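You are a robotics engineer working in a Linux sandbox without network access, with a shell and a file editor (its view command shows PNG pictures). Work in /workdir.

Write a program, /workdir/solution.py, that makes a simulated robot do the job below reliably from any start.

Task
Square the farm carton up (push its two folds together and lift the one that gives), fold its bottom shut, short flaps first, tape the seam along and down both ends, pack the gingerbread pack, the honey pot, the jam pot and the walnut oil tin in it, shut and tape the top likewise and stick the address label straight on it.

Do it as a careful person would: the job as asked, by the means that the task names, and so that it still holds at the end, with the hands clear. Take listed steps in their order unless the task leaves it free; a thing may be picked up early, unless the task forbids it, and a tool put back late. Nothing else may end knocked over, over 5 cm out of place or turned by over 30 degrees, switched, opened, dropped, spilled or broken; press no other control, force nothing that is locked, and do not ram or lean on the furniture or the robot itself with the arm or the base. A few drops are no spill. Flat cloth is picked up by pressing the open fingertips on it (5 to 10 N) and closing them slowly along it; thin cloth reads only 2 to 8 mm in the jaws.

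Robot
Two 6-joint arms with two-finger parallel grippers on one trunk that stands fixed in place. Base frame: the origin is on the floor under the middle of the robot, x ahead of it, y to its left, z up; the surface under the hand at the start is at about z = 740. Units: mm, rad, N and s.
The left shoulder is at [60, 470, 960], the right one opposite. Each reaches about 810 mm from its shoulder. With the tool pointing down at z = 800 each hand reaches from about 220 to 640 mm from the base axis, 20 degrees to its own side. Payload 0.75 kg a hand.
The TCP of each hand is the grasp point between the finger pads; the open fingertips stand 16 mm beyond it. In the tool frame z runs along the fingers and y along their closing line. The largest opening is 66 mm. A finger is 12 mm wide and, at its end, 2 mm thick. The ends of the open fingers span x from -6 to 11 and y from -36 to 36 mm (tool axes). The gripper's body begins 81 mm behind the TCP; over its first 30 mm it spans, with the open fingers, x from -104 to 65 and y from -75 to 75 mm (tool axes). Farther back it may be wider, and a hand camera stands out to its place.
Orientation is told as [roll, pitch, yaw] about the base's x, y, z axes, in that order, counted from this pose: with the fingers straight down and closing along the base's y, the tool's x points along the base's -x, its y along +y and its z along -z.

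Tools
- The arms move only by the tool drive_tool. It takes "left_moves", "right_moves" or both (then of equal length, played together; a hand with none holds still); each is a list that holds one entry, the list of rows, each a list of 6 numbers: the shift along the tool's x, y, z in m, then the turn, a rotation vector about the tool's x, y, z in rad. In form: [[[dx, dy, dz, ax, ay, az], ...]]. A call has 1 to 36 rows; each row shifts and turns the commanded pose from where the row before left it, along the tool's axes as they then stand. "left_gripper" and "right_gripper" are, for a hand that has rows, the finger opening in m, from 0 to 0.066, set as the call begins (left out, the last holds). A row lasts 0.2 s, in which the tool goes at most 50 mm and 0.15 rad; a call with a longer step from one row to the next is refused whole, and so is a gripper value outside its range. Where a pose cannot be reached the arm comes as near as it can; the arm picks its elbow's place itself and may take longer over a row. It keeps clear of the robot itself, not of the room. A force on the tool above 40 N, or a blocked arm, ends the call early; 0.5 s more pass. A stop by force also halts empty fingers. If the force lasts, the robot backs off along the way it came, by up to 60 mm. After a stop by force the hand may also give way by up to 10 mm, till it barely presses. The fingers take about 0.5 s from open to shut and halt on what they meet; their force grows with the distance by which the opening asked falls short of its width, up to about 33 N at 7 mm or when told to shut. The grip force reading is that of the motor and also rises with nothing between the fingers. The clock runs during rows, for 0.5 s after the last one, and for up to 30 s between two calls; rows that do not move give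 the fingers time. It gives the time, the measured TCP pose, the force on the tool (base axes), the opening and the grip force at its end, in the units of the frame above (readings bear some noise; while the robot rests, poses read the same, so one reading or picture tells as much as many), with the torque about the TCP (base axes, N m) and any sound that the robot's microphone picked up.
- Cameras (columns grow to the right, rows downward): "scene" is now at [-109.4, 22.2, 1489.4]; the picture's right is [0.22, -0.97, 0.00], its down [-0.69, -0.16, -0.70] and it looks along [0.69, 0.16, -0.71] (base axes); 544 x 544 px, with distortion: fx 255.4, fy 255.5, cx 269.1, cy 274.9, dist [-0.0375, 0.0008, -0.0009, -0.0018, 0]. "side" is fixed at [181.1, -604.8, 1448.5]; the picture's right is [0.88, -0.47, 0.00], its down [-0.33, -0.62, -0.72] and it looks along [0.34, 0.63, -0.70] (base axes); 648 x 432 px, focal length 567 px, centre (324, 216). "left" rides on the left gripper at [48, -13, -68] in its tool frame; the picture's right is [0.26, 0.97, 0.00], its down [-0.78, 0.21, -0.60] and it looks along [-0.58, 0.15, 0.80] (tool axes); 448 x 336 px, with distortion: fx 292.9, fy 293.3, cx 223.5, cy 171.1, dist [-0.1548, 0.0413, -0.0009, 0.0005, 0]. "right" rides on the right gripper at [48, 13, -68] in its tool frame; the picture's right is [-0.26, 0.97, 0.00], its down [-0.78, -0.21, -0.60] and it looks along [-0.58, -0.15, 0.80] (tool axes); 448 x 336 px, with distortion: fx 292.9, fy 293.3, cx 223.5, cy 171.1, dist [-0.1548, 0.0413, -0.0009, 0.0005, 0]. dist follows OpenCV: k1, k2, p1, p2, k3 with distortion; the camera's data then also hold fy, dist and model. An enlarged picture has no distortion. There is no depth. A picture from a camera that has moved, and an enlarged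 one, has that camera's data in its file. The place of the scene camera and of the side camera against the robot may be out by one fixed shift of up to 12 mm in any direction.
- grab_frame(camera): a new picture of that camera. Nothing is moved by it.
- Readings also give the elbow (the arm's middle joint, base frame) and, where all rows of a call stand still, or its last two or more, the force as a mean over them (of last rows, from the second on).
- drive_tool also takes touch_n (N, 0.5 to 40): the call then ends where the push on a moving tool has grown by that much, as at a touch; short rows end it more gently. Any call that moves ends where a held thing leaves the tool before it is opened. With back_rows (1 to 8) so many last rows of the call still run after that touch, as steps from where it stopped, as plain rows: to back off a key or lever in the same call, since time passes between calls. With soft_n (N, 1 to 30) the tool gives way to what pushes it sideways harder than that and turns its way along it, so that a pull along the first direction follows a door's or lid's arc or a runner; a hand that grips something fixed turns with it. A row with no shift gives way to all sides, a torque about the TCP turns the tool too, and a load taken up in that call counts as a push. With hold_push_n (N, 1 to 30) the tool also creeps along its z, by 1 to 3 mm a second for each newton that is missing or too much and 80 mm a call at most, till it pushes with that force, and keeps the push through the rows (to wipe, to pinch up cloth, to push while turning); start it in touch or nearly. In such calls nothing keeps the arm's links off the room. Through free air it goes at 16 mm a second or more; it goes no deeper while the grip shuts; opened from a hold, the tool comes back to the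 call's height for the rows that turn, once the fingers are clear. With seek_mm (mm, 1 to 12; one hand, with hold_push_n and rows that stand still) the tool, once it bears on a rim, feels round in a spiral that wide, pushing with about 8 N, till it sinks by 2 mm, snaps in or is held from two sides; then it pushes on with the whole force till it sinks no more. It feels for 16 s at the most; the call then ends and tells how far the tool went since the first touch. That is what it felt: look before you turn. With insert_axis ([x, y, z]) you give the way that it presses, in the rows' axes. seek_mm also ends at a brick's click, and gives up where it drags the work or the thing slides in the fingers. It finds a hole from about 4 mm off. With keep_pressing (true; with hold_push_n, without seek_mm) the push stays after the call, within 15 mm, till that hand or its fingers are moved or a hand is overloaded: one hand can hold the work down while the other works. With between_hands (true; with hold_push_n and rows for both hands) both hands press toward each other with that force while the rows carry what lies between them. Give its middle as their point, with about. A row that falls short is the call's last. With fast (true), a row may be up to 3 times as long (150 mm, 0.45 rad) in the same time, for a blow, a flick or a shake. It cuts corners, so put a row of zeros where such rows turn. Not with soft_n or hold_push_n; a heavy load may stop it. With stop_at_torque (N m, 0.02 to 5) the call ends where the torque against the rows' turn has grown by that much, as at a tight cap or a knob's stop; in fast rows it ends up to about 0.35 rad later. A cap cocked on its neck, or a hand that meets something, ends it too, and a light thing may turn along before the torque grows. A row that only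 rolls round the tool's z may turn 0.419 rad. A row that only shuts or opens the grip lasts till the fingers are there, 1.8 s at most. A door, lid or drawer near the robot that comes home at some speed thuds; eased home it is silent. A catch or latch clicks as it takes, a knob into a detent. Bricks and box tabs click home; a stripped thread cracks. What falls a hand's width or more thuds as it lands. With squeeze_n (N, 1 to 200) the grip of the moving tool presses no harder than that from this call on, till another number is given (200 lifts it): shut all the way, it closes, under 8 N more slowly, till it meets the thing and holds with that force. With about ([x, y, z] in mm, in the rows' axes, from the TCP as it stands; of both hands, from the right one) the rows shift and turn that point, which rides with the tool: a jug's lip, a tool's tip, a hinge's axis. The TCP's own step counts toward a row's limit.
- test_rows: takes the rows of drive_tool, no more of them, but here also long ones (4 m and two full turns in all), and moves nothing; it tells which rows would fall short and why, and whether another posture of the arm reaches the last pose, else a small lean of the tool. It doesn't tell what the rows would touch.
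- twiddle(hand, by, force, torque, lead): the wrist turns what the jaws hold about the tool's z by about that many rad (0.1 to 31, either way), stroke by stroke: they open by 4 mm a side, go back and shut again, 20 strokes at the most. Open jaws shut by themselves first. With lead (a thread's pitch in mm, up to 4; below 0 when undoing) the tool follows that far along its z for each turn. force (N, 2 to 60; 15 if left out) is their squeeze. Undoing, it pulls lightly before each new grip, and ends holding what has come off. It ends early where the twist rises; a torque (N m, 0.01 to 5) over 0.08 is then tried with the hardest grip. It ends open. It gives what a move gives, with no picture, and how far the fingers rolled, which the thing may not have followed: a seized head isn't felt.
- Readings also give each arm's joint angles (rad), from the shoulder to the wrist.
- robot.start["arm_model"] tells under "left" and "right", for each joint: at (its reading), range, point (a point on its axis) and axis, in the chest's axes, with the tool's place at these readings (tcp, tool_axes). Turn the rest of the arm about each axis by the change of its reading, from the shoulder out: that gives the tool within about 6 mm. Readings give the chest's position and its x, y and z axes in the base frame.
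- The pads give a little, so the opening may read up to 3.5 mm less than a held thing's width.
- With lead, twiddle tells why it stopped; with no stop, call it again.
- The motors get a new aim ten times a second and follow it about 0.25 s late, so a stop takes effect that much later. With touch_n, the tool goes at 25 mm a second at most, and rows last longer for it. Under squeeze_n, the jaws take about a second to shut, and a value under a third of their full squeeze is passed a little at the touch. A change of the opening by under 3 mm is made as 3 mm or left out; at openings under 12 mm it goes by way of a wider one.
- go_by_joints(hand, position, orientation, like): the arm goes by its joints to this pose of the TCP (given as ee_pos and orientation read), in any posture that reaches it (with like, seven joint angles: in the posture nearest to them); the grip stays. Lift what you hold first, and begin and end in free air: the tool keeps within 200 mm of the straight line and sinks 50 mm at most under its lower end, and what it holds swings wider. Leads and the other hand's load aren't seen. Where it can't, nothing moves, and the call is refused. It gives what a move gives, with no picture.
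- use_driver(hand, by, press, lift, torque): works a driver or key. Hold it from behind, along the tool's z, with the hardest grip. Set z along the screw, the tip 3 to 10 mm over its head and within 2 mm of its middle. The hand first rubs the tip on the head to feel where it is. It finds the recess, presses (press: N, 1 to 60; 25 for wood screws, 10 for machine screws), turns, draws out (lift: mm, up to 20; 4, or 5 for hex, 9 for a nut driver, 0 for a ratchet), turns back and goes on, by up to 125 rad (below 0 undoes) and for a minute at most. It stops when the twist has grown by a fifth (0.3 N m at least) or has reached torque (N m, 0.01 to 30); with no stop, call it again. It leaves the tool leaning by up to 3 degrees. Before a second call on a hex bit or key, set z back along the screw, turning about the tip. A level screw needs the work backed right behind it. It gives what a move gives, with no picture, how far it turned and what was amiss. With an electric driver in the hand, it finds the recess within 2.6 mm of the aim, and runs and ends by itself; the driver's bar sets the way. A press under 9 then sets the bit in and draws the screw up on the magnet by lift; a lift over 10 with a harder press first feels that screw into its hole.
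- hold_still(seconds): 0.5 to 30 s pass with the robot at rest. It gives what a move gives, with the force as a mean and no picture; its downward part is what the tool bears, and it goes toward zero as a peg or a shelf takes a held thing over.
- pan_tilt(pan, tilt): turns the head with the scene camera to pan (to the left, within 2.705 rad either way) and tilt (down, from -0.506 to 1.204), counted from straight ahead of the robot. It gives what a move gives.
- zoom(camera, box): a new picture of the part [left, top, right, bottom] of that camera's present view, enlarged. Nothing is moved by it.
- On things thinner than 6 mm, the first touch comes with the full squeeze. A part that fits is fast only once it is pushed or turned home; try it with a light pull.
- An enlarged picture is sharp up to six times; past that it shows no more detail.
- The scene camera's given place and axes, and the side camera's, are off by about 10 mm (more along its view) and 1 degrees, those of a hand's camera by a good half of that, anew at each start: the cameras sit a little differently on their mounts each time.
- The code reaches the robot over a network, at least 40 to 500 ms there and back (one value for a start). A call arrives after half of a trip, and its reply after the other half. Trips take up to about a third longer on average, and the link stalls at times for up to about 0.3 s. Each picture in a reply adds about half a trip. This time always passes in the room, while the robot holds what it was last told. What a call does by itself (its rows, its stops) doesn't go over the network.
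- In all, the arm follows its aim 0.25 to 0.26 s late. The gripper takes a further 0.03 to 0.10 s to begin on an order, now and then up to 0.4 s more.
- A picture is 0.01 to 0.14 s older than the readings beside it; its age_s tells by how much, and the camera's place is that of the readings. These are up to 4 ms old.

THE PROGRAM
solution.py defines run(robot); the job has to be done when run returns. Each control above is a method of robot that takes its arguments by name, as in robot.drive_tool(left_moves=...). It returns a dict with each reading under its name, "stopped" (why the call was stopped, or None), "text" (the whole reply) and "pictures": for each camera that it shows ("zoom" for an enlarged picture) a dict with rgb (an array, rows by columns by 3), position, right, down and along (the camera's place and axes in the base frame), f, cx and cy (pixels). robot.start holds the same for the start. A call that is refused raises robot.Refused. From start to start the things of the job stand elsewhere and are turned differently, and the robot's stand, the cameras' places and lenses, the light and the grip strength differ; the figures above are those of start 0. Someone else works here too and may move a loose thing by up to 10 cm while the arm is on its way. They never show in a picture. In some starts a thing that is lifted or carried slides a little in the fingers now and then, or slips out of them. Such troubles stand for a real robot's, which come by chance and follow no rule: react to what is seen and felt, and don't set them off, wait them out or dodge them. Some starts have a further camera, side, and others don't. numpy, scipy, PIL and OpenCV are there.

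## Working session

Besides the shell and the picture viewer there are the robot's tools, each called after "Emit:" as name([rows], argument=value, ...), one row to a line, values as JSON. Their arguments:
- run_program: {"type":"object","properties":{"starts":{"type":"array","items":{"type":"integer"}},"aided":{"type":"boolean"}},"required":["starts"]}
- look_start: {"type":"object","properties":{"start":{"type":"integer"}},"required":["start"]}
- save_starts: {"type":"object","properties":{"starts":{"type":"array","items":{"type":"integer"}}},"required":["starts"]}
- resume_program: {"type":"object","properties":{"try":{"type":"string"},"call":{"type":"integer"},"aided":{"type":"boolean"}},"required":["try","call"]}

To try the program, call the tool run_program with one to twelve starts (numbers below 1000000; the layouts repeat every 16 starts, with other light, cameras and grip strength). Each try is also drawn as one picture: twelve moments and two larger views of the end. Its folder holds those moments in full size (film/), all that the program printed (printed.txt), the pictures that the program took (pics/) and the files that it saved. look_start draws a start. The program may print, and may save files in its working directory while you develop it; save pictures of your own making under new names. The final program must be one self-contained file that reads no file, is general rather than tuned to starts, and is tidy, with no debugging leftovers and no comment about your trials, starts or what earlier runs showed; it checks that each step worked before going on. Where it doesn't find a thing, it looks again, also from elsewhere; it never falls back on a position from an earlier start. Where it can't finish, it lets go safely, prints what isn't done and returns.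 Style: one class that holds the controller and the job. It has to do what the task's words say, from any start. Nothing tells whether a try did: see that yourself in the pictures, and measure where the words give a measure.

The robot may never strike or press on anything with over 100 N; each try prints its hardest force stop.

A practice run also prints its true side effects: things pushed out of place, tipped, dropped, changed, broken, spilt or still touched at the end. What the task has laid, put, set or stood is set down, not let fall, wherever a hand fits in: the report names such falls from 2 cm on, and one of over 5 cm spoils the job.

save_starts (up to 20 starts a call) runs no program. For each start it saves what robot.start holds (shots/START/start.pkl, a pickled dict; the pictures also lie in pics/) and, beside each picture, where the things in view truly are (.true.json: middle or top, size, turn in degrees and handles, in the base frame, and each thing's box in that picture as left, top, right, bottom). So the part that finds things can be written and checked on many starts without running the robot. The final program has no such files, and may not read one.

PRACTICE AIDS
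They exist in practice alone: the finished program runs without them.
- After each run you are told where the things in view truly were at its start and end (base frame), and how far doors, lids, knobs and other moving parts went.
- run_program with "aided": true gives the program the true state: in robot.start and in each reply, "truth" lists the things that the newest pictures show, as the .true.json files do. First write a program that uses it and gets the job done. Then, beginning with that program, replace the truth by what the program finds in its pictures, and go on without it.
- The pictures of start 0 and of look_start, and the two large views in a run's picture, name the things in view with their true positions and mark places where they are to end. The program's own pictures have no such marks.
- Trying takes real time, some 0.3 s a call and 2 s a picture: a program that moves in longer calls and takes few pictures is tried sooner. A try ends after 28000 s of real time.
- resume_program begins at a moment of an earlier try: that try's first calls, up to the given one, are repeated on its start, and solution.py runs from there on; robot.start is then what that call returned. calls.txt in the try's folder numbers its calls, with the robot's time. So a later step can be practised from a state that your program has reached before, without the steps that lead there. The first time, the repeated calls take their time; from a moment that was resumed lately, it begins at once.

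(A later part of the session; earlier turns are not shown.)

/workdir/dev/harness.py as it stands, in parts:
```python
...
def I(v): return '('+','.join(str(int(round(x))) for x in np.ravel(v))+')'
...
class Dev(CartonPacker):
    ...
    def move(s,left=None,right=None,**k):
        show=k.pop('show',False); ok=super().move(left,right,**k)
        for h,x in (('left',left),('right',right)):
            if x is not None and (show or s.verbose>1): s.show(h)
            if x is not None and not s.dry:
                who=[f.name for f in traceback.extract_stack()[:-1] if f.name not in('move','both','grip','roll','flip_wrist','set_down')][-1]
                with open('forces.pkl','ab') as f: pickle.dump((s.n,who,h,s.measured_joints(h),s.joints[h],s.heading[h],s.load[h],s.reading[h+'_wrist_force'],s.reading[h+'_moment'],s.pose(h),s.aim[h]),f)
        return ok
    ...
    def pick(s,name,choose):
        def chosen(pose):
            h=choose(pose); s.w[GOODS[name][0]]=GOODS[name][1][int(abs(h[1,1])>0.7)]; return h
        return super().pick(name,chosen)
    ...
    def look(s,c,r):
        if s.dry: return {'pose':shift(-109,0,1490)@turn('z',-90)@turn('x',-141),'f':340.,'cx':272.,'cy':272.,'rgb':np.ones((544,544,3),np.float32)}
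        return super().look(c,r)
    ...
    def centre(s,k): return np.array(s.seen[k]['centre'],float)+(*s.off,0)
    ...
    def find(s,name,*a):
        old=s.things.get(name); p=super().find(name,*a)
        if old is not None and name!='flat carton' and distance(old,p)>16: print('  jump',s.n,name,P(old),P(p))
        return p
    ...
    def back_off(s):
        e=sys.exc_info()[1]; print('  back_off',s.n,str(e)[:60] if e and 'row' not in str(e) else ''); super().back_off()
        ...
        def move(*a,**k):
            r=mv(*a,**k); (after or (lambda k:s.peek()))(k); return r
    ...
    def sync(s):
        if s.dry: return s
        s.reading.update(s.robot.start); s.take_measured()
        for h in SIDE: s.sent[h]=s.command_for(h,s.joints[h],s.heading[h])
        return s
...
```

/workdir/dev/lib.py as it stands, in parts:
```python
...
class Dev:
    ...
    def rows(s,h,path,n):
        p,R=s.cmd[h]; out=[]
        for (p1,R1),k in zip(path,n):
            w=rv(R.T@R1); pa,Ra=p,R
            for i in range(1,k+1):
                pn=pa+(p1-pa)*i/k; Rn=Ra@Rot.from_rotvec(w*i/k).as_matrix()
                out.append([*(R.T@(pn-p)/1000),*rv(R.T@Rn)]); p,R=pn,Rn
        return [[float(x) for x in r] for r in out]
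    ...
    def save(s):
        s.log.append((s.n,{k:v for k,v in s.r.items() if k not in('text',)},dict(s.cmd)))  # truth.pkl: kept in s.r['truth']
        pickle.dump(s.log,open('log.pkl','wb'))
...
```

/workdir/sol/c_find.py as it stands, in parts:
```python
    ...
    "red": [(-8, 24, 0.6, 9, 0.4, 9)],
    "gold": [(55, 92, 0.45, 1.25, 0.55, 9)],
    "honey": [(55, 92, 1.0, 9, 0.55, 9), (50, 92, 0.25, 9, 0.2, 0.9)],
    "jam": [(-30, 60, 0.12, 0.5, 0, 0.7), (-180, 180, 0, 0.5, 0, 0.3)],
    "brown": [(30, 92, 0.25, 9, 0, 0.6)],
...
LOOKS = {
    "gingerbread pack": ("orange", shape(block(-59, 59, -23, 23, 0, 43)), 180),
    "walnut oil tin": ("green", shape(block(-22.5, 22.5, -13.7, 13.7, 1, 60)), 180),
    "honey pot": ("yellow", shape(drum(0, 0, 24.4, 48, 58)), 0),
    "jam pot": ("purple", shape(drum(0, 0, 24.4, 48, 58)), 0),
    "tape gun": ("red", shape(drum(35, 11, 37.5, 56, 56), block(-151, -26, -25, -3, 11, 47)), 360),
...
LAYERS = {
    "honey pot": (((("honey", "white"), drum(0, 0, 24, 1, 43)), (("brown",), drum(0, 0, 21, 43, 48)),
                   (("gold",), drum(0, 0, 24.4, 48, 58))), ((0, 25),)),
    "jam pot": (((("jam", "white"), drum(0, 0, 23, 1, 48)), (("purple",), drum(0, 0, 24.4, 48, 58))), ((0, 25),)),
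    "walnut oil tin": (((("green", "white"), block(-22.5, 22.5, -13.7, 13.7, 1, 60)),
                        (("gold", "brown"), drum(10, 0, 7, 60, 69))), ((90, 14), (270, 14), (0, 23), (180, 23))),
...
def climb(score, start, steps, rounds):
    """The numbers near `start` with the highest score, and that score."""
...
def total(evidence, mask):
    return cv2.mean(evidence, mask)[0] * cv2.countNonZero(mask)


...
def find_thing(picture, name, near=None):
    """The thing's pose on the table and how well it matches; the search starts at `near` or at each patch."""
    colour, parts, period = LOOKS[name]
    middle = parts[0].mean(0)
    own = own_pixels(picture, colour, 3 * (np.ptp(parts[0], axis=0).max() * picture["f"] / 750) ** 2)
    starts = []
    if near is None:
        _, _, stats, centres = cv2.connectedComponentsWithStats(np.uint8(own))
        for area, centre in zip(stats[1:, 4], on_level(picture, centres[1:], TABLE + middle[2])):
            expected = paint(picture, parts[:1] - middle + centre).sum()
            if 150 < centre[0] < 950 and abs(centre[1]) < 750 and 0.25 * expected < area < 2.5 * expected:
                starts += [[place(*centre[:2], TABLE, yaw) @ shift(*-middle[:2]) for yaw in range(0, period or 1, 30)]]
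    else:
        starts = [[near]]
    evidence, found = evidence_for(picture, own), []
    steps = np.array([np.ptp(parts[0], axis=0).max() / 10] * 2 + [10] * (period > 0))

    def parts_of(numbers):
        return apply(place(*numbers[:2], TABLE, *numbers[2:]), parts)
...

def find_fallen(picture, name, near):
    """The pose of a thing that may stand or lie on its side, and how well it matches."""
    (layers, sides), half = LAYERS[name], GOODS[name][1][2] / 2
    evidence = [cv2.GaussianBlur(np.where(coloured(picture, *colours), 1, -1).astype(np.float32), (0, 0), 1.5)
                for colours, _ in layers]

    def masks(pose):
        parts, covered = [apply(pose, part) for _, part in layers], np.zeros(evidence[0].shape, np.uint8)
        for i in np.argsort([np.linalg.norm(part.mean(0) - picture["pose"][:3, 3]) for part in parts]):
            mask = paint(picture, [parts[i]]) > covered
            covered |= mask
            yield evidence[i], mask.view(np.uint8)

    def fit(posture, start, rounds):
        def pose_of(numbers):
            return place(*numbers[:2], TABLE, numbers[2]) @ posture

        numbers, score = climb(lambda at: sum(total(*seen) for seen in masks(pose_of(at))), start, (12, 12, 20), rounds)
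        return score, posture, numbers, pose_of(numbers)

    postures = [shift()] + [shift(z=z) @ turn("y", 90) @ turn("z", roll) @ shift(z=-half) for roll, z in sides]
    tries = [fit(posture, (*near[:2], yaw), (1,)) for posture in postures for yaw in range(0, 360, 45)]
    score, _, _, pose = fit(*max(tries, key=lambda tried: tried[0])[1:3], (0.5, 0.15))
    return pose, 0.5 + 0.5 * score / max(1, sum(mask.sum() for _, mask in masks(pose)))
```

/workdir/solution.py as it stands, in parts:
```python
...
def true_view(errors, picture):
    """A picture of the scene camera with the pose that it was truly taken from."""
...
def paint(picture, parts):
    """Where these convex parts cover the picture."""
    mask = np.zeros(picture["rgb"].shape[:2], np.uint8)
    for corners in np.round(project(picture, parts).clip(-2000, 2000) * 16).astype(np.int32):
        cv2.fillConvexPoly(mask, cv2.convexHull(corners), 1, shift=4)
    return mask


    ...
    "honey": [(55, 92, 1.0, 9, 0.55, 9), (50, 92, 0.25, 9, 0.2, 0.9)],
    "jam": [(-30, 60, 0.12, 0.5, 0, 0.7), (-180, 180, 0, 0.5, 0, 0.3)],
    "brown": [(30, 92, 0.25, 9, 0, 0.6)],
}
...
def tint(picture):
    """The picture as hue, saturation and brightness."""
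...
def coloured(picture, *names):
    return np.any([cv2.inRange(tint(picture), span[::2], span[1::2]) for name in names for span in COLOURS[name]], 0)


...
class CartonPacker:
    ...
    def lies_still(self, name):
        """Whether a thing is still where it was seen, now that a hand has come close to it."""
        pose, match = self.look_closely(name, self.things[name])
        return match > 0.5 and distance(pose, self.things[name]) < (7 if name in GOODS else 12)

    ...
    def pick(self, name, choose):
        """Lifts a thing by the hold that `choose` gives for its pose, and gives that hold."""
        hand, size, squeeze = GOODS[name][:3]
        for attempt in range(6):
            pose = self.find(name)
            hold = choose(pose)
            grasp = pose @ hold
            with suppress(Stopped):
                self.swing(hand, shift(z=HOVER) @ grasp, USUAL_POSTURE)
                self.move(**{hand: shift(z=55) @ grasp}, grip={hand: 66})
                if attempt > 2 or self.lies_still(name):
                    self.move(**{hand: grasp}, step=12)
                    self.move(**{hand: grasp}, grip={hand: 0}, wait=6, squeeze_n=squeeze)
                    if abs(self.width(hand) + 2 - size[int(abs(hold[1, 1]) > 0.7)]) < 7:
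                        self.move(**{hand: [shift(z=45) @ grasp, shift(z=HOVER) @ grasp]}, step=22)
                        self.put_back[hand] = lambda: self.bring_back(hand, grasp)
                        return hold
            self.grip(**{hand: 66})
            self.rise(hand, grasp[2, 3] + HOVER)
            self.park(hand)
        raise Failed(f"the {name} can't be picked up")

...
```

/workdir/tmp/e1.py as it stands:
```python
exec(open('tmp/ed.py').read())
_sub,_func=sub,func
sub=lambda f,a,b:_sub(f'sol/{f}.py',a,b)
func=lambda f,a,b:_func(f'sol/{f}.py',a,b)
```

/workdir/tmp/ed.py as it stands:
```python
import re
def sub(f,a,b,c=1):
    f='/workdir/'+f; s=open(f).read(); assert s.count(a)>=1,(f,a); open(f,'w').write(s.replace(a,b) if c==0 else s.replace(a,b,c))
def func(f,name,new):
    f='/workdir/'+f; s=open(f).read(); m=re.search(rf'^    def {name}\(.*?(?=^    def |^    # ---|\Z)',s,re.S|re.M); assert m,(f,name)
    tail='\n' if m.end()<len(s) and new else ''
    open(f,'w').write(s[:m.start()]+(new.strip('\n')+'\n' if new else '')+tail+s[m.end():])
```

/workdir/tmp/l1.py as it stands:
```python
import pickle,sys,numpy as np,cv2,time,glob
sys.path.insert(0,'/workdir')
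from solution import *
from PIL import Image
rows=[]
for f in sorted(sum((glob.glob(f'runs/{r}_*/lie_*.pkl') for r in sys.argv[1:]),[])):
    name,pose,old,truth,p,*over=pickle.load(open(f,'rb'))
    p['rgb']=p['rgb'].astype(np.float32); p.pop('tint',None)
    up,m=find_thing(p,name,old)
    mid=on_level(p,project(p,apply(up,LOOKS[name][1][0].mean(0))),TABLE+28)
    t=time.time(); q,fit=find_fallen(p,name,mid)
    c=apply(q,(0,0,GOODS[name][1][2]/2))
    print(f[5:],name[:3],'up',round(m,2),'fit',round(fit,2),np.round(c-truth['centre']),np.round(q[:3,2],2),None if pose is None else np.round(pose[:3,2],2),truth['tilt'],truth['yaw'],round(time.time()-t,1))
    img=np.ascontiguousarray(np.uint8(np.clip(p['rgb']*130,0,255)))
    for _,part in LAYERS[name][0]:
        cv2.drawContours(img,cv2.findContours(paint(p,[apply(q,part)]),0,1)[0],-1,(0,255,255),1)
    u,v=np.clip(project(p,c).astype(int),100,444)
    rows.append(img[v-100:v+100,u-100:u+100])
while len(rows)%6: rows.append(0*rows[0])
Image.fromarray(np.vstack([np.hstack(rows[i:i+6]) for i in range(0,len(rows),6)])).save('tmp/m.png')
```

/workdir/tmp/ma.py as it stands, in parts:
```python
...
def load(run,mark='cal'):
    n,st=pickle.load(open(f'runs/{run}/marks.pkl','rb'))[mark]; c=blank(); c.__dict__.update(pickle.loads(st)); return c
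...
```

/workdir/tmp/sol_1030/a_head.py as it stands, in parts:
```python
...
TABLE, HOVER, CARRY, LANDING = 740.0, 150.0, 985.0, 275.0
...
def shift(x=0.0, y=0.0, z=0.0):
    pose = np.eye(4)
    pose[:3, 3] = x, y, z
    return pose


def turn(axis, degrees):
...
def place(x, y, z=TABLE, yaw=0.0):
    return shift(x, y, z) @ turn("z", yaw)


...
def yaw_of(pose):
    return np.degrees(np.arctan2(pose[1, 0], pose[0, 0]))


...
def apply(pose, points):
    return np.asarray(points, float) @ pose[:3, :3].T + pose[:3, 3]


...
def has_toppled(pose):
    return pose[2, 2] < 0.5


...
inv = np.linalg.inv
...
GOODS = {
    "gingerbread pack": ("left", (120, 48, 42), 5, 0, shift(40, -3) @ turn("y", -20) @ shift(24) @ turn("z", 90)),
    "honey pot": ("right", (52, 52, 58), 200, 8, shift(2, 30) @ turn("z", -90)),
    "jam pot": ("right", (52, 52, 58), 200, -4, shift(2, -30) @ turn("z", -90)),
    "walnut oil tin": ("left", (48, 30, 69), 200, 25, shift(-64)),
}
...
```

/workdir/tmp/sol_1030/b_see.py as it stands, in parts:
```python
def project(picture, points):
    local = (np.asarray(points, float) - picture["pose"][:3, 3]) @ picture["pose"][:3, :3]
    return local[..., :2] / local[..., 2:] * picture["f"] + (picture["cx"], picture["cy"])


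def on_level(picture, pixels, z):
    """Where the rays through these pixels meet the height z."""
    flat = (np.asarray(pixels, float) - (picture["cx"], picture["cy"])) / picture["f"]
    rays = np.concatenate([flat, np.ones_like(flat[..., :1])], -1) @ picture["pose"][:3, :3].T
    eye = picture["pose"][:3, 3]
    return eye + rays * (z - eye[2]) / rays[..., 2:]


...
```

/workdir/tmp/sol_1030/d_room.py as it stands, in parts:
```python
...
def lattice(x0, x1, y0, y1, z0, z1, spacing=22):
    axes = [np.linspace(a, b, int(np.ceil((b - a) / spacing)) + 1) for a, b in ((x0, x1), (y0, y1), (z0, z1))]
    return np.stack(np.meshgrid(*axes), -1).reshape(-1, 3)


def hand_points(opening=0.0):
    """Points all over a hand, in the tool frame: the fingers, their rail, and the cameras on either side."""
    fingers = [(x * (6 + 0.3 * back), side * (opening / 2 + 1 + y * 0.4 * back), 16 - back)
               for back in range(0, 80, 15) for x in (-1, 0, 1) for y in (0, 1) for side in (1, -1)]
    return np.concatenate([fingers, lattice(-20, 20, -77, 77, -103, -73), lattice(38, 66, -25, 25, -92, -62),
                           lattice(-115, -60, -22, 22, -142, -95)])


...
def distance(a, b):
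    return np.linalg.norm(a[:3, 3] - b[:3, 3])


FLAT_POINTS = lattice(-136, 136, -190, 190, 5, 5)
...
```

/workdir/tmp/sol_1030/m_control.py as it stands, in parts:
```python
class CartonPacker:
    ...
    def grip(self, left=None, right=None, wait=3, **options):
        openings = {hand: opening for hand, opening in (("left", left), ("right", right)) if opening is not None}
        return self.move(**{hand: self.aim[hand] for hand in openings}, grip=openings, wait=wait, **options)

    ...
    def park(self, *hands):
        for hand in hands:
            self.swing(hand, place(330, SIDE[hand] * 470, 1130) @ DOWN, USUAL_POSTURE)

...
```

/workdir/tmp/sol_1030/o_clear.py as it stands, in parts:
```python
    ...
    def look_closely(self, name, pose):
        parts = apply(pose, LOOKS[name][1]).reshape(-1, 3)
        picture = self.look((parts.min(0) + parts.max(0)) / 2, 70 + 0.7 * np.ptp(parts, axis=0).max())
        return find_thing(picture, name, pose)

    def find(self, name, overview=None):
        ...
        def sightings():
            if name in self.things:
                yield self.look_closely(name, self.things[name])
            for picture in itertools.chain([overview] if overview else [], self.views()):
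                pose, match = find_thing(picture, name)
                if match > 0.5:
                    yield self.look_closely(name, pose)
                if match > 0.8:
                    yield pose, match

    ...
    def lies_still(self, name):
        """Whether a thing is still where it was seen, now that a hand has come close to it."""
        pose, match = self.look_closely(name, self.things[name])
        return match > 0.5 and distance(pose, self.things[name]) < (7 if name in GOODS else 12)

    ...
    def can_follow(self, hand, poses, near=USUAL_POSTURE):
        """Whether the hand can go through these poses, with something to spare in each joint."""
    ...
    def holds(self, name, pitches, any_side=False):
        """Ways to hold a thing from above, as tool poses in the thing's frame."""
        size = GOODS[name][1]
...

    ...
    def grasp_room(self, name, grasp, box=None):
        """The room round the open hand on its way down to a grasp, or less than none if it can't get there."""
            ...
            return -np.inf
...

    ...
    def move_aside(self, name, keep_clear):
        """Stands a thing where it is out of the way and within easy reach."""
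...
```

```bash
cd /workdir; cat > tmp/e4.py <<'E'
exec(open('tmp/e1.py').read())
sub('c_find','''    "gold": [(55, 92, 0.45, 1.25, 0.55, 9)],
    "honey": [(55, 92, 1.0, 9, 0.55, 9), (50, 92, 0.25, 9, 0.2, 0.9)],
''','''    "gold": [(65, 92, 0.45, 1.25, 0.55, 9)],
    "honey": [(65, 92, 1.0, 9, 0.55, 9), (62, 92, 0.25, 9, 0.2, 0.9)],
''')
sub('c_find','0.25 * expected < area','0.12 * expected < area')
sub('c_find','''    (layers, sides), half = LAYERS[name], GOODS[name][1][2] / 2
''','''    (layers, sides), half = LAYERS[name], GOODS[name][1][2] / 2
    x, y, _ = on_level(picture, project(picture, apply(near, LOOKS[name][1][0].mean(0))), TABLE + half)
''')
sub('c_find','(*near[:2], yaw)','(x, y, yaw)')
sub('o_clear','''        return find_thing(picture, name, pose)
''','''        seen, match = find_thing(picture, name, pose)
        if name in LAYERS and name in self.things and (match < 0.75 or distance(seen, self.things[name]) > 7):
            fallen, fit = find_fallen(picture, name, seen)
            if has_toppled(fallen) and fit > 0.7:
                return fallen, 1.0
        return seen, match
''')
sub('o_clear','''                if match > 0.5:
                    yield self.look_closely''','''                if match > (0.15 if name in LAYERS else 0.5):
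                    yield self.look_closely''')
E
python3 tmp/e4.py; sed -i 's/q,fit=find_fallen(p,name,mid)/q,fit=find_fallen(p,name,up)/' tmp/l1.py; dev/final; python3 tmp/l1.py 161; python3 - <<'E'
import pickle
for r in ('158_start111','158_start108','158_start105','158_start104','158_start106','158_start109','158_start110'):
    m=pickle.load(open(f'/workdir/runs/{r}/marks.pkl','rb')); print(r,{k:v[0] for k,v in m.items()})
E
sed -n 95,125p runs/158_start111/calls.txt | cut -c1-110; grep -n "def look_closely\|def find\|def centre\|def sync\|def steps" -A7 dev/harness.py
```

```text
2045 solution.py
161_start108/lie_406.pkl hon up 0.61 fit 0.77 [ 2. -0.  0.] [-0.05  1.    0.  ] [0. 1. 0.] 90 1.0 0.7
161_start108/lie_436.pkl hon up 0.57 fit 0.8 [0. 0. 0.] [-0.89  0.45  0.  ] [-0.87  0.5   0.  ] 90 63.0 0.7
161_start108/lie_518.pkl jam up 0.89 fit 0.83 [2. 0. 0.] [-0.71  0.71  0.  ] [-0.64  0.77  0.  ] 90 41.0 0.5
161_start108/lie_571.pkl jam up 0.53 fit 0.84 [-1.  1.  0.] [ 0.85 -0.53  0.  ] [ 0.87 -0.5   0.  ] 90 -120.0 0.5
158_start111 {'cal': 60}
158_start108 {'cal': 60, 'squared': 204, 'folded': 269, 'taped': 339, 'over': 366, 'packed': 442, 'taped2': 522, 'label': 569}
158_start105 {'cal': 60, 'squared': 156, 'folded': 221, 'taped': 293, 'over': 320, 'packed': 396, 'taped2': 472, 'label': 519}
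158_start104 {'cal': 60, 'squared': 173, 'folded': 238, 'taped': 311, 'over': 338, 'packed': 422, 'taped2': 501, 'label': 548}
158_start106 {'cal': 60, 'squared': 153, 'folded': 218, 'taped': 285, 'over': 314, 'packed': 390, 'taped2': 471, 'label': 528}
158_start109 {'cal': 60, 'squared': 151, 'folded': 216, 'taped': 292, 'over': 319, 'packed': 395, 'taped2': 484, 'label': 531}
158_start110 {'cal': 60, 'squared': 190, 'folded': 255, 'taped': 343, 'over': 370, 'packed': 446, 'taped2': 549, 'label': 606}
95 138.4 s zoom
96 139.0 s zoom
97 141.6 s go_by_joints
98 143.2 s drive_tool
99 143.5 s zoom
100 144.1 s zoom
101 146.3 s drive_tool
102 149.0 s drive_tool
103 151.8 s drive_tool
104 153.4 s drive_tool
105 154.6 s drive_tool
106 156.3 s go_by_joints
107 156.7 s zoom
108 157.2 s zoom
109 157.8 s zoom
110 158.3 s zoom
111 160.5 s go_by_joints
112 163.1 s drive_tool
113 163.5 s grab_frame
114 163.9 s zoom
115 166.0 s go_by_joints
116 167.3 s go_by_joints
117 168.9 s drive_tool
118 169.2 s grab_frame
119 169.7 s zoom
120 171.1 s go_by_joints
121 173.0 s go_by_joints
122 174.6 s drive_tool
123 174.9 s grab_frame
124 175.4 s zoom
125 177.5 s go_by_joints
66:    def look_closely(s,name,pose): return (s.things[name],float(not(name=='label' and s.aim['left'][1,3]<200))) if s.dry else super().look_closely(name,pose)
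67-    def take_gun(s,*a):
68-        s.w['right']=22; super().take_gun(*a)
69-    def pose(s,h): return s.aim[h] if s.dry and h in s.aim else super().pose(h)
70-    def begin(s):
71-        if s.dry: return s.park(*SIDE)
72-        s.aim_head(); s.calibrate(); s.survey(); s.pic()
73-        k=[k for k in GOODS if k in s.truth]
--
85:    def centre(s,k): return np.array(s.seen[k]['centre'],float)+(*s.off,0)
86-    def evidence(s,p,*colours):
87-        e=super().evidence(p,*colours); s.last=(dict(p,rgb=p['rgb'].astype(np.float16),tint=None),e.astype(np.float16)); return e
88-    def snap(s,tag,extra):
89-        if not getattr(s,'last',None): return
90-        p,e=s.last; s.last=None; del p['tint']
91-        pickle.dump((tag,p,s.seen,s.off,extra,{h:(s.pose(h),s.width(h)) for h in SIDE},s.things,e),open(f'snap_{s.n:03d}_{tag}.pkl','wb'))
92-    def lies_still(s,name):
--
97:    def find(s,name,*a):
98-        old=s.things.get(name); p=super().find(name,*a)
99-        if old is not None and name!='flat carton' and distance(old,p)>16: print('  jump',s.n,name,P(old),P(p))
100-        return p
101-    def see_label(s):
102-        if s.dry: return s.label_spot()
103-        p=super().see_label(); d=inv(s.label_spot())@p; print(' label',I(d[:2,3]),'%.1f'%yaw_of(d),end=' '); return p
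104-    def plan_label(s,l):
--
143:    def steps(s,first=None,last=None):
144-        S=dict(cal=s.begin,squared=s.square_up,folded=s.fold_bottom,taped=lambda:s.seal(s.shut_long_flaps),over=s.turn_over,packed=s.pack_all,taped2=lambda:s.seal(s.shut_top),label=lambda:(s.stick_label(),s.tidy_gun()))
145-        K=list(S)
146-        for k in K[K.index(first)+1 if first else 0:K.index(last)+1 if last else None]:
147-            try: S[k]()
148-            except Exception as e:
149-                if s.dry: raise
150-                print('FAILED',type(e).__name__,k,*getattr(s,'sounds',()),str(e)[:100],[f.name for f in traceback.extract_tb(e.__traceback__)][1:]); [s.show(h) for h in SIDE]; s.peek(); s.look((350,-20,850),260)
--
155:    def sync(s):
156-        if s.dry: return s
157-        s.reading.update(s.robot.start); s.take_measured()
158-        for h in SIDE: s.sent[h]=s.command_for(h,s.joints[h],s.heading[h])
159-        return s
160-def safely(f):
161-    def run(robot):
162-        try: f(robot)
```

```bash
cd /workdir; cat >> dev/harness.py <<'E'
def knock_over(d,name,rng,box=None):
    hand,size=GOODS[name][:2]; up=d.find(name)
    opts=[(h,t,a) for h in d.holds(name,(0,-20,20),True)[::1 if size[0]!=size[1] else 3] for t in range(0,360,45) for a in (-90,-45,0,45,90)]
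    for i in rng.permutation(len(opts)):
        h,t,a=opts[i]; c=apply(up,(0,0,size[2]/2))
        to=shift(c[0],c[1],TABLE+46)@turn('z',t)@turn('y',62)@turn('z',a-t+yaw_of(up))@shift(z=-size[2]/2)@h
        if apply(to,hand_points(66))[:,2].min()>TABLE+8 and d.grasp_room(name,up@h,box)>6 and d.grasp_room(name,to,box)>6 and d.can_follow(hand,[shift(z=HOVER)@up@h,shift(z=HOVER)@to]):
            d.pick(name,lambda p:inv(p)@place(*p[:2,3],TABLE,yaw_of(up))@h)
            d.move(**{hand:[shift(z=HOVER)@to,to]}); d.put_back.pop(hand); d.grip(**{hand:66}); d.move(**{hand:[to@shift(z=-26),shift(z=HOVER)@to]},step=22); d.park(hand); return True
def fall_test(d,names,seed,box=None):
    rng=np.random.default_rng(seed)
    keep=apply(box,lattice(-130,130,-160,160,30,30)) if box is not None else apply(d.things['flat carton'],FLAT_POINTS)
    dead=set()
    for name in names:
      if name in dead: continue
      try:
        if not knock_over(d,name,rng,box): print(name[:3],'no way'); continue
        old=d.things[name]; views=[d.look((430,-50,TABLE),720)]; t=d.seen[name]; c=d.centre(name); p=d.look(c,110)
        pickle.dump((name,None,place(*c[:2]),t,*[dict(q,rgb=q['rgb'].astype(np.float16)) for q in [p]+views]),open(f'lie_{d.n}.pkl','wb'))
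        n=d.n; q=d.find(name); print(name[:3],n,I(c),'tilt',t.get('tilt'),'yaw',t['yaw'],'| seen',d.n-n,I(apply(q,(0,0,GOODS[name][1][2]/2))-c),I(10*q[:3,2]),end=' ')
        if has_toppled(q): d.move_aside(name,keep); u=d.seen[name]; print('->',I(u['centre']),u.get('tilt'),end='')
        print()
      except Failed as e: print(name[:3],'failed',e); d.back_off(); dead.add(name)
E
dev/b 9 <<'E'
@safely
def run(robot):
    d=Dev(robot,'158_start105','over').sync(); d.verbose=0
    if d.dry: return
    d.things['open carton']=d.carton.pose
    fall_test(d,['walnut oil tin','honey pot','jam pot']*4,1,d.carton.pose)
E
```

```text
dry ok
resume 158_start105 320
```

Emit:
resume_program(try="158_start105", call=320, aided=true)

```text
start 105: the program ran to its end; ended at 940 s after 269 calls; force stops 0; side effects: none; picture: runs/162_start105/film.png
truly, at the start (base frame, mm): farm carton middle [438.0, 39.0, 742.0], turned -104.0 degrees; gingerbread pack middle [307.0, 352.0, 761.0], turned -106.0 degrees; farm carton inside top [390.0, 50.0, 823.0], turned -104.0 degrees; honey pot middle [291.0, -316.0, 769.0], turned -117.0 degrees; jam pot middle [568.0, -313.0, 769.0], turned -39.0 degrees; walnut oil tin middle [287.0, 227.0, 774.0], turned 71.0 degrees; address label middle [447.0, 257.0, 815.0], turned -76.0 degrees; farm carton back bottom flap middle [307.0, -94.0, 751.0], turned to 0.0 degrees (shut 90.0, open 0.0); farm carton right bottom flap middle [303.0, -124.0, 745.0], turned to -0.0 degrees (shut 90.0, open 0.0); farm carton back wall middle [400.0, -117.0, 751.0], turned to 178.0 degrees (shut 90.0, open 0.0); farm carton right wall middle [393.0, -146.0, 745.0], turned to 2.0 degrees (shut 90.0, open 0.0); label feeder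 middle [479.0, 265.0, 777.0], turned -76.0 degrees; farm carton back top flap middle [494.0, -140.0, 751.0], turned to 0.0 degrees (shut 90.0, open 0.0); farm carton right top flap middle [483.0, -168.0, 745.0], turned to -0.0 degrees (shut 90.0, open 0.0); farm carton front bottom flap middle [345.0, 62.0, 742.0], turned to 0.0 degrees (shut 90.0, open 0.0); farm carton left bottom flap middle [356.0, 90.0, 748.0], turned to 0.0 degrees (shut 90.0, open 0.0)
truly, at the end (base frame, mm): gingerbread pack middle [307.0, 352.0, 761.0], turned -106.0 degrees; farm carton inside top [364.0, 23.0, 748.0], turned 174.0 degrees; honey pot middle [349.0, -327.0, 765.0], turned 131.0 degrees; jam pot middle [423.0, -311.0, 765.0], turned 177.0 degrees; walnut oil tin middle [287.0, 227.0, 774.0], turned 71.0 degrees; address label middle [447.0, 257.0, 815.0], turned -76.0 degrees; red tape gun middle [473.0, -495.0, 769.0], turned -14.0 degrees; label feeder middle [479.0, 265.0, 777.0], turned -76.0 degrees; farm carton back top flap middle [366.0, 104.0, 894.0], turned to 1.1 degrees (shut 90.0, open 0.0)
truly, parts that move: farm carton back bottom flap turns from 90 (shut) to 0 (open) degrees: 0 at the start, -11.2 to 90.3 on the way, 90.1 at the end; farm carton right bottom flap turns from 90 (shut) to 0 (open) degrees: -0 at the start, -0.2 to 117 on the way, 89.8 at the end; farm carton back wall turns from 90 (shut) to 0 (open) degrees: 178 at the start, 46.7 to 178 on the way, 92.4 at the end; farm carton right wall turns from 90 (shut) to 0 (open) degrees: 2 at the start, 2 to 133.3 on the way, 87.6 at the end; farm carton back top flap turns from 90 (shut) to 0 (open) degrees: 0 at the start, -3.5 to 1.8 on the way, 1.1 at the end; farm carton right top flap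 turns from 90 (shut) to 0 (open) degrees: -0 at the start, -0 to -0 on the way, 0 at the end; farm carton front bottom flap turns from 90 (shut) to 0 (open) degrees: 0 at the start, -9.2 to 90.3 on the way, 90.1 at the end; farm carton left bottom flap turns from 90 (shut) to 0 (open) degrees: 0 at the start, 0 to 115.5 on the way, 89.8 at the end
wal no way
  jump 337 honey pot (462,-361,0) (477,-375,137)
hon 336 (455,-355,765) tilt 90 yaw 47.0 | seen 1 (2,0,0) (-7,7,0)   still 343 honey pot 0.00 25 False
  still 351 honey pot 0.00 25 False
  still 359 honey pot 0.00 25 False
-> (364,-341,769) 0
  jump 391 jam pot (581,-323,0) (595,-334,141)
jam 390 (572,-315,765) tilt 90 yaw 54.0 | seen 1 (1,-1,0) (-8,6,0)   still 397 jam pot 1.00 75 False
  still 405 jam pot 1.00 76 False
  still 413 jam pot 1.00 70 False
-> (462,-323,769) 0
wal no way
  jump 446 honey pot (364,-340,0) (421,-325,132)
hon 445 (400,-304,765) tilt 90 yaw -141.0 | seen 1 (2,1,0) (-7,7,0)   still 452 honey pot 0.59 61 False
  still 460 honey pot 0.00 45 False
  still 468 honey pot 0.00 45 False
-> (365,-322,769) 0
jam failed the jam pot can't be found
  back_off 526 the jam pot can't be found
wal no way
  still 539 honey pot 0.97 5 False
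  jump 543 honey pot (362,-322,0) (328,-251,0)
hon failed the honey pot can't be found
  back_off 582 the honey pot can't be found
wal no way
```

```bash
cd /workdir; python3 tmp/l1.py 162; ls runs/162_start105/pics | tail -70 | grep png | tr '\n' ' '
```

```text
162_start105/lie_336.pkl hon up 0.72 fit 0.8 [ 2. -0.  0.] [-0.73  0.68  0.  ] None 90 47.0 0.5
162_start105/lie_390.pkl jam up 0.94 fit 0.82 [ 1. -1.  0.] [-0.78  0.62  0.  ] None 90 54.0 0.3
162_start105/lie_445.pkl hon up 0.69 fit 0.82 [2. 1. 0.] [-0.67  0.74  0.  ] None 90 -141.0 0.4
162_start105/lie_499.pkl jam up 0.51 fit 0.53 [ 1. -1.  0.] [0.02 1.   0.  ] None 90 -179.0 0.3
162_start105/lie_556.pkl hon up 0.38 fit 0.56 [ 4. -1.  0.] [0.62 0.79 0.  ] None 90 131.0 0.5
560_zoom.png 563_left.png 564_zoom.png 568_left.png 569_zoom.png 573_right.png 574_zoom.png 577_zoom.png 580_right.png 581_zoom.png 589_zoom.png 590_zoom.png 591_zoom.png 594_zoom.png 595_zoom.png 599_zoom.png 602_zoom.png 603_zoom.png 612_zoom.png 613_zoom.png 614_zoom.png 615_zoom.png 616_zoom.png 617_zoom.png 618_zoom.png 621_left.png 622_zoom.png 626_left.png 627_zoom.png 631_right.png 632_zoom.png 636_right.png 637_zoom.png 639_zoom.png 646_zoom.png 
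```

View /workdir/tmp/m.png

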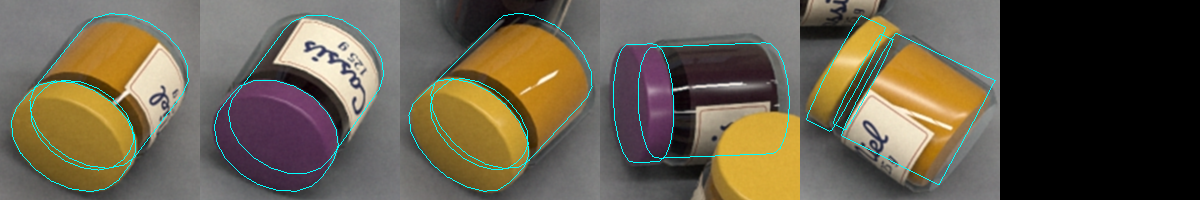

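```bash
cd /workdir; cat > tmp/l2.py <<'E'
import pickle,sys,numpy as np,cv2
sys.path.insert(0,'/workdir')
from solution import *
for n in (336,390,499,556):
    name,pose,old,truth,p,over=pickle.load(open(f'runs/162_start105/lie_{n}.pkl','rb'))
    p['rgb']=p['rgb'].astype(np.float32); p.pop('tint',None)
    up,m=find_thing(p,name,old); q,fit=find_fallen(p,name,up)
    for cols,part in LAYERS[name][0][:1]:
        m=(paint(p,[apply(q,part)])>0)&~coloured(p,*cols)&(paint(p,[apply(q,LAYERS[name][0][-1][1])])==0)
        t=tint(p)[m]
        _,lab,c=cv2.kmeans(np.float32(t*(0.01,1,1)),4,None,(3,20,0.01),3,0)
        print(n,[(int((lab==i).sum()),np.round(c[i]*(100,1,1),2).tolist()) for i in range(4)])
E
python3 tmp/l2.py
```

```text
336 [(1282, [65.3, 0.78, 1.22]), (720, [129.5, 0.04, 0.94]), (1566, [54.83, 0.21, 1.08]), (232, [-69.61, 0.12, 0.77])]
390 [(397, [-25.81, 0.63, 0.26]), (930, [-99.78, 0.13, 0.87]), (535, [148.53, 0.04, 0.9]), (1160, [46.51, 0.1, 1.0])]
499 [(2463, [77.31, 1.05, 1.65]), (654, [115.69, 0.04, 0.83]), (2039, [-26.93, 0.48, 0.35]), (2710, [48.77, 0.15, 1.03])]
556 [(2867, [62.96, 0.59, 1.61]), (2635, [55.15, 0.26, 0.99]), (500, [135.23, 0.03, 0.84]), (451, [-87.18, 0.13, 0.76])]
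```

```bash
cd /workdir; cat > tmp/e4.py <<'E'
exec(open('tmp/e1.py').read())
sub('c_find','''    "jam": [(-30, 60, 0.12, 0.5, 0, 0.7), (-180, 180, 0, 0.5, 0, 0.3)],
''','''    "jam": [(-35, 60, 0.12, 0.7, 0, 0.55), (-180, 180, 0, 0.7, 0, 0.3)],
    "paper": [(20, 70, 0.1, 0.7, 0.8, 9), (-180, 180, 0, 0.2, 1.45, 9)],
''')
for a in ('honey','jam','green'): sub('c_find',f'("{a}", "white")',f'("{a}", "paper")')
sub('o_clear','if attempt > 2 or self.lies_still(name):','if attempt > 2 or has_toppled(pose) or self.lies_still(name):')
E
python3 tmp/e4.py; dev/final; python3 tmp/l1.py 161 162; cat runs/158_start105/pics/063_zoom.json | head -c 600; cat > tmp/l4.py <<'E'
import pickle,sys,numpy as np,cv2,glob,json
sys.path.insert(0,'/workdir')
from solution import *
from PIL import Image
out={k:[] for k in LAYERS}
for run in sorted(glob.glob('runs/15[78]_*')):
    st=pickle.loads(pickle.load(open(run+'/marks.pkl','rb'))['cal'][1])
    pics=[]
    for f in sorted(glob.glob(run+'/pics/0[5-7]*_zoom.json')):
        j=json.load(open(f)); p={k:np.array(j[k]) for k in ('position','right','down','along')}; p.update(f=j['f'],cx=j['cx'],cy=j['cy']); p=true_view(st['errors'],p); pics.append((f,p))
    for name in LAYERS:
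        c=apply(st['things'][name],(0,0,45))
        f,p=min(pics,key=lambda q:np.linalg.norm(project(q[1],c)-272)+1e6/q[1]['f'])
        p=dict(p,rgb=cv2.GaussianBlur(np.float32(Image.open(f[:-4]+'png').convert('RGB')),(0,0),0.7)/st['grey'])
        up,m=find_thing(p,name,st['things'][name]); q,fit=find_fallen(p,name,up)
        out[name].append(f"{'LIE' if has_toppled(q) else ''}{fit:.2f}")
for k in out: print(k,*out[k])
E
python3 tmp/l4.py
```

```text
2046 solution.py
161_start108/lie_406.pkl hon up 0.61 fit 0.84 [ 2. -0.  0.] [-0.06  1.    0.  ] [0. 1. 0.] 90 1.0 0.6
161_start108/lie_436.pkl hon up 0.57 fit 0.88 [0. 0. 0.] [-0.9   0.44  0.  ] [-0.87  0.5   0.  ] 90 63.0 0.5
161_start108/lie_518.pkl jam up 0.89 fit 0.85 [2. 1. 0.] [-0.71  0.71  0.  ] [-0.64  0.77  0.  ] 90 41.0 0.4
161_start108/lie_571.pkl jam up 0.53 fit 0.87 [-0.  1.  0.] [ 0.86 -0.52  0.  ] [ 0.87 -0.5   0.  ] 90 -120.0 0.4
162_start105/lie_336.pkl hon up 0.72 fit 0.86 [ 1. -0.  0.] [-0.72  0.69  0.  ] None 90 47.0 0.5
162_start105/lie_390.pkl jam up 0.94 fit 0.84 [ 0. -2.  0.] [-0.77  0.64  0.  ] None 90 54.0 0.4
162_start105/lie_445.pkl hon up 0.69 fit 0.86 [ 1. -1.  0.] [-0.63  0.78  0.  ] None 90 -141.0 0.6
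162_start105/lie_499.pkl jam up 0.51 fit 0.66 [-0. -1.  0.] [0.04 1.   0.  ] None 90 -179.0 0.4
162_start105/lie_556.pkl hon up 0.38 fit 0.76 [ 2. -0.  0.] [0.68 0.73 0.  ] None 90 131.0 0.6
{"position": [-114.9, -4.8, 1478.6], "right": [-0.051, -0.9987, 0.0], "down": [-0.7833, 0.04, -0.6203], "along": [0.6195, -0.0317, -0.7844], "f": 2117.8, "cx": -505.9, "cy": 52.1, "age_s": 0.025}honey pot 0.85 0.81 0.65 0.84 0.83 0.81 0.84 0.72 0.79 0.86 0.60 0.87 0.83 0.83 0.86 0.84
jam pot 0.81 0.88 LIE0.88 0.81 0.87 LIE0.83 0.84 LIE0.85 0.87 0.85 0.81 0.82 0.80 0.83 0.89 0.79
walnut oil tin 0.92 0.88 0.88 0.93 0.89 0.91 0.92 0.91 0.89 0.90 0.91 0.92 0.89 0.89 0.91 0.88
```

```bash
cd /workdir; cat >> tmp/l4.py <<'E'
E
python3 - <<'E'
s=open('/workdir/tmp/l4.py').read()
s=s.replace("for k in out:","""        if has_toppled(q) or fit<0.73:
            img=np.ascontiguousarray(np.uint8(np.clip(p['rgb']*130,0,255))); own=np.uint8(np.dstack([coloured(p,*LAYERS[name][0][0][0]),coloured(p,*LAYERS[name][0][-1][0]),coloured(p,'grey')])*200)
            for _,part in LAYERS[name][0]: cv2.drawContours(img,cv2.findContours(paint(p,[apply(q,part)]),0,1)[0],-1,(0,255,255),1)
            rows.append(np.vstack([img[150:400,150:400],own[150:400,150:400]]))
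if rows: Image.fromarray(np.hstack(rows)).save('tmp/m.png')
for k in out:""").replace("out={","rows=[]; out={")
open('/workdir/tmp/l4.py','w').write(s)
E
python3 tmp/l4.py
```

```text
honey pot 0.85 0.81 0.65 0.84 0.83 0.81 0.84 0.72 0.79 0.86 0.60 0.87 0.83 0.83 0.86 0.84
jam pot 0.81 0.88 LIE0.88 0.81 0.87 LIE0.83 0.84 LIE0.85 0.87 0.85 0.81 0.82 0.80 0.83 0.89 0.79
walnut oil tin 0.92 0.88 0.88 0.93 0.89 0.91 0.92 0.91 0.89 0.90 0.91 0.92 0.89 0.89 0.91 0.88
```

View /workdir/tmp/m.png

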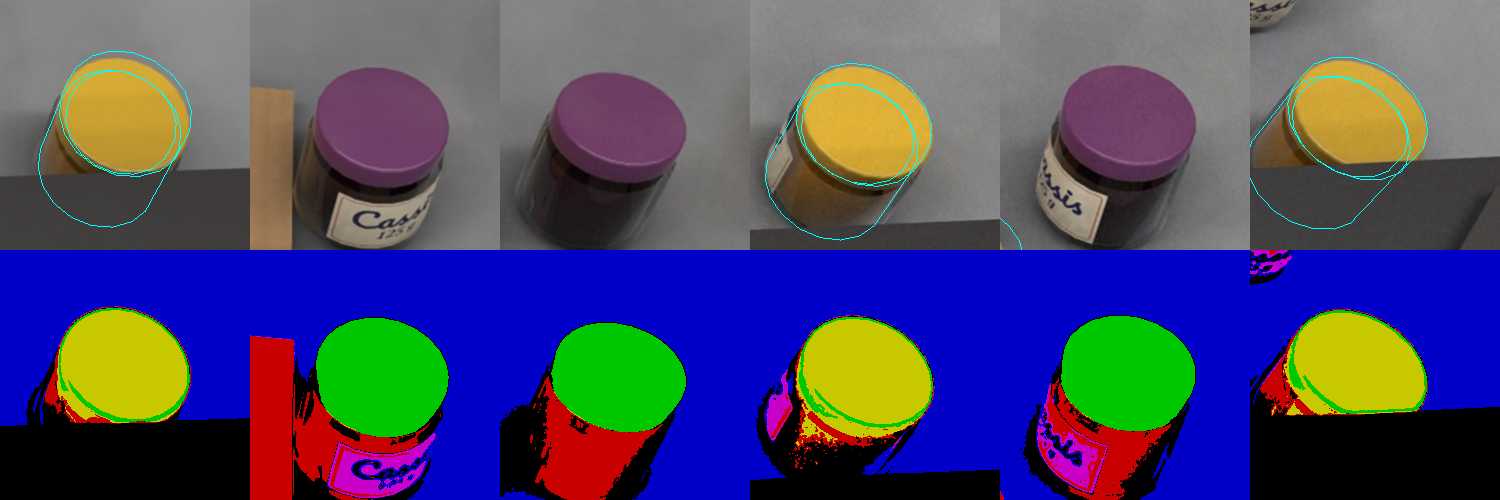

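```bash
cd /workdir; python3 - <<'E'
exec(open('tmp/e1.py').read())
src=open('sol/c_find.py').read(); a=src.index('def find_fallen')
sub('c_find',src[a:],'''def find_fallen(picture, name, near):
    """The pose of a thing that may stand or lie on its side, and the share of it that has the right colours."""
    (layers, sides), half, own = LAYERS[name], GOODS[name][1][2] / 2, coloured(picture, LOOKS[name][0])
    x, y, _ = on_level(picture, project(picture, apply(near, LOOKS[name][1][0].mean(0))), TABLE + half)
    right = [coloured(picture, *colours) for colours, _ in layers]
    evidence = [cv2.GaussianBlur(np.float32(2 * pixels - 1 + own), (0, 0), 1.5) for pixels in right]

    def masks(pose):
        """Each layer's number with what can be seen of it."""
        parts, covered = [apply(pose, part) for _, part in layers], np.zeros_like(own)
        for i in np.argsort([np.linalg.norm(part.mean(0) - picture["pose"][:3, 3]) for part in parts]):
            mask = paint(picture, [parts[i]]) > covered
            covered |= mask
            yield i, mask

    def fit(posture, start, rounds):
        def pose_of(numbers):
            return place(*numbers[:2], TABLE, numbers[2]) @ posture

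        numbers, score = climb(lambda at: sum(total(evidence[i], np.uint8(mask)) for i, mask in masks(pose_of(at))),
                               start, (12, 12, 20), rounds)
        return score, posture, numbers, pose_of(numbers)

    postures = [shift()] + [shift(z=z) @ turn("y", 90) @ turn("z", roll) @ shift(z=-half) for roll, z in sides]
    tries = [fit(posture, (x, y, yaw), (1,)) for posture in postures for yaw in range(0, 360, 45)]
    pose = fit(*max(tries, key=lambda tried: tried[0])[1:3], (0.5, 0.15))[3]
    area, matching, its_own = np.sum([(mask.sum(), right[i][mask].sum(), own[mask].sum())
                                      for i, mask in masks(pose)], axis=0)
    return pose, matching / area if its_own > 0.06 * area else 0.0
''')
sub('c_find','(20, 70, 0.1, 0.7, 0.8, 9), (-180, 180, 0, 0.2, 1.45, 9)','(20, 70, 0.1, 0.32, 0.8, 9), (-180, 180, 0, 0.7, 1.45, 9)')
sub('o_clear','fit > 0.7','fit > 0.6')
E
dev/final; python3 tmp/l4.py; python3 tmp/l1.py 161 162
```

```text
2050 solution.py
honey pot 0.80 0.80 0.64 0.81 0.78 0.80 0.84 0.72 0.79 0.85 0.58 0.85 0.81 0.83 0.85 0.83
jam pot 0.81 0.89 0.90 0.82 0.87 0.85 0.85 0.86 0.88 0.86 0.81 0.83 0.80 0.83 0.90 0.80
walnut oil tin 0.93 0.89 0.87 0.94 0.89 0.92 0.93 0.91 0.90 0.91 0.92 0.92 0.90 0.89 0.92 0.88
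161_start108/lie_406.pkl hon up 0.61 fit 0.82 [ 2. -0.  0.] [-0.07  1.    0.  ] [0. 1. 0.] 90 1.0 0.6
161_start108/lie_436.pkl hon up 0.57 fit 0.86 [0. 1. 0.] [-0.9   0.43  0.  ] [-0.87  0.5   0.  ] 90 63.0 0.7
161_start108/lie_518.pkl jam up 0.89 fit 0.86 [2. 1. 0.] [-0.71  0.71  0.  ] [-0.64  0.77  0.  ] 90 41.0 0.5
161_start108/lie_571.pkl jam up 0.53 fit 0.88 [-0.  1.  0.] [ 0.85 -0.52  0.  ] [ 0.87 -0.5   0.  ] 90 -120.0 0.5
162_start105/lie_336.pkl hon up 0.72 fit 0.84 [ 1. -1.  0.] [-0.72  0.7   0.  ] None 90 47.0 0.6
162_start105/lie_390.pkl jam up 0.94 fit 0.85 [ 0. -1.  0.] [-0.77  0.64  0.  ] None 90 54.0 0.5
162_start105/lie_445.pkl hon up 0.69 fit 0.84 [ 1. -1.  0.] [-0.64  0.77  0.  ] None 90 -141.0 0.7
162_start105/lie_499.pkl jam up 0.51 fit 0.66 [ 0. -1.  0.] [0.03 1.   0.  ] None 90 -179.0 0.5
162_start105/lie_556.pkl hon up 0.38 fit 0.7 [ 1. -0.  0.] [0.7  0.71 0.  ] None 90 131.0 0.8
```

```bash
cd /workdir; python3 - <<'E'
exec(open('tmp/e1.py').read())
func('o_clear','look_closely','''    def close_up(self, name, pose):
        parts = apply(pose, LOOKS[name][1]).reshape(-1, 3)
        return self.look((parts.min(0) + parts.max(0)) / 2, 70 + 0.7 * np.ptp(parts, axis=0).max())

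    def look_closely(self, name, pose):
        """The pose and the match of a thing near `pose`. One that has changed may have toppled."""
        picture = self.close_up(name, pose)
        seen, match = find_thing(picture, name, pose)
        if name in LAYERS and name in self.things and (match < 0.75 or distance(seen, self.things[name]) > 7):
            fallen, fit = find_fallen(picture, name, seen)
            if has_toppled(fallen) and fit > max(0.6, match - 0.15):
                return fallen, 1.0
        return seen, match
''')
sub('o_clear','''        pose, match = self.look_closely(name, self.things[name])
        return match > 0.5''','''        pose, match = find_thing(self.close_up(name, self.things[name]), name, self.things[name])
        return match > 0.5''')
E
grep -n "look_closely" sol/*.py; sed -n 92,96p dev/harness.py; python3 - <<'E'
import pickle,glob,numpy as np
for r in sorted(glob.glob('/workdir/runs/15[78]_*')):
    m=pickle.load(open(r+'/marks.pkl','rb'))
    if 'over' in m:
        t=pickle.loads(m['over'][1])['things']; print(r[14:],m['over'][0],{k[:3]:np.round(v[:2,3]).astype(int).tolist() for k,v in t.items() if k[:3] in('wal','gin','lab','hon','jam')})
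E
```

```text
sol/o_clear.py:14:    def look_closely(self, name, pose):
sol/o_clear.py:28:                yield self.look_closely(name, self.things[name])
sol/o_clear.py:32:                    yield self.look_closely(name, pose)
    def lies_still(s,name):
        if s.dry: return name!='label'
        p,m=s.look_closely(name,s.things[name]); d=distance(p,s.things[name]); ok=super().lies_still(name)
        if name!='label' and (not ok or m<0.72 or d>(4 if name in GOODS else 7)): print('  still',s.n,name,'%.2f %.0f'%(m,d),ok)
        return ok
157_start100 315 {'gin': [315, 414], 'wal': [348, 296], 'hon': [560, -382], 'jam': [300, -538], 'lab': [546, 186]}
157_start101 315 {'gin': [320, 346], 'wal': [301, 242], 'hon': [299, -417], 'jam': [494, -350], 'lab': [474, 259]}
157_start102 310 {'gin': [256, 327], 'wal': [318, 449], 'hon': [300, -501], 'jam': [542, -261], 'lab': [388, 308]}
157_start103 318 {'gin': [385, 345], 'wal': [380, 263], 'hon': [440, -440], 'jam': [552, -353], 'lab': [470, 186]}
157_start96 340 {'gin': [372, 341], 'wal': [271, 257], 'hon': [340, -541], 'jam': [601, -302], 'lab': [545, 273]}
157_start97 321 {'gin': [317, 378], 'wal': [378, 291], 'hon': [341, -458], 'jam': [498, -405], 'lab': [549, 148]}
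157_start98 333 {'gin': [339, 318], 'wal': [445, 338], 'hon': [302, -339], 'jam': [483, -320], 'lab': [556, 193]}
157_start99 461 {'gin': [439, 378], 'wal': [341, 361], 'hon': [499, -340], 'jam': [422, -360], 'lab': [480, 212]}
158_start104 338 {'gin': [379, 359], 'wal': [324, 284], 'hon': [301, -420], 'jam': [512, -385], 'lab': [546, 200]}
158_start105 320 {'gin': [306, 351], 'wal': [286, 227], 'hon': [462, -361], 'jam': [581, -323], 'lab': [446, 257]}
158_start106 314 {'gin': [341, 358], 'wal': [335, 262], 'hon': [209, -416], 'jam': [301, -436], 'lab': [535, 68]}
158_start107 336 {'gin': [379, 318], 'wal': [461, 357], 'hon': [500, -419], 'jam': [458, -333], 'lab': [520, 265]}
158_start108 366 {'gin': [378, 320], 'wal': [300, 261], 'hon': [439, -403], 'jam': [562, -381], 'lab': [497, 201]}
158_start109 319 {'gin': [257, 250], 'wal': [346, 416], 'hon': [341, -518], 'jam': [581, -302], 'lab': [526, 267]}
158_start110 370 {'gin': [361, 340], 'wal': [323, 264], 'hon': [361, -454], 'jam': [481, -399], 'lab': [641, 119]}
```

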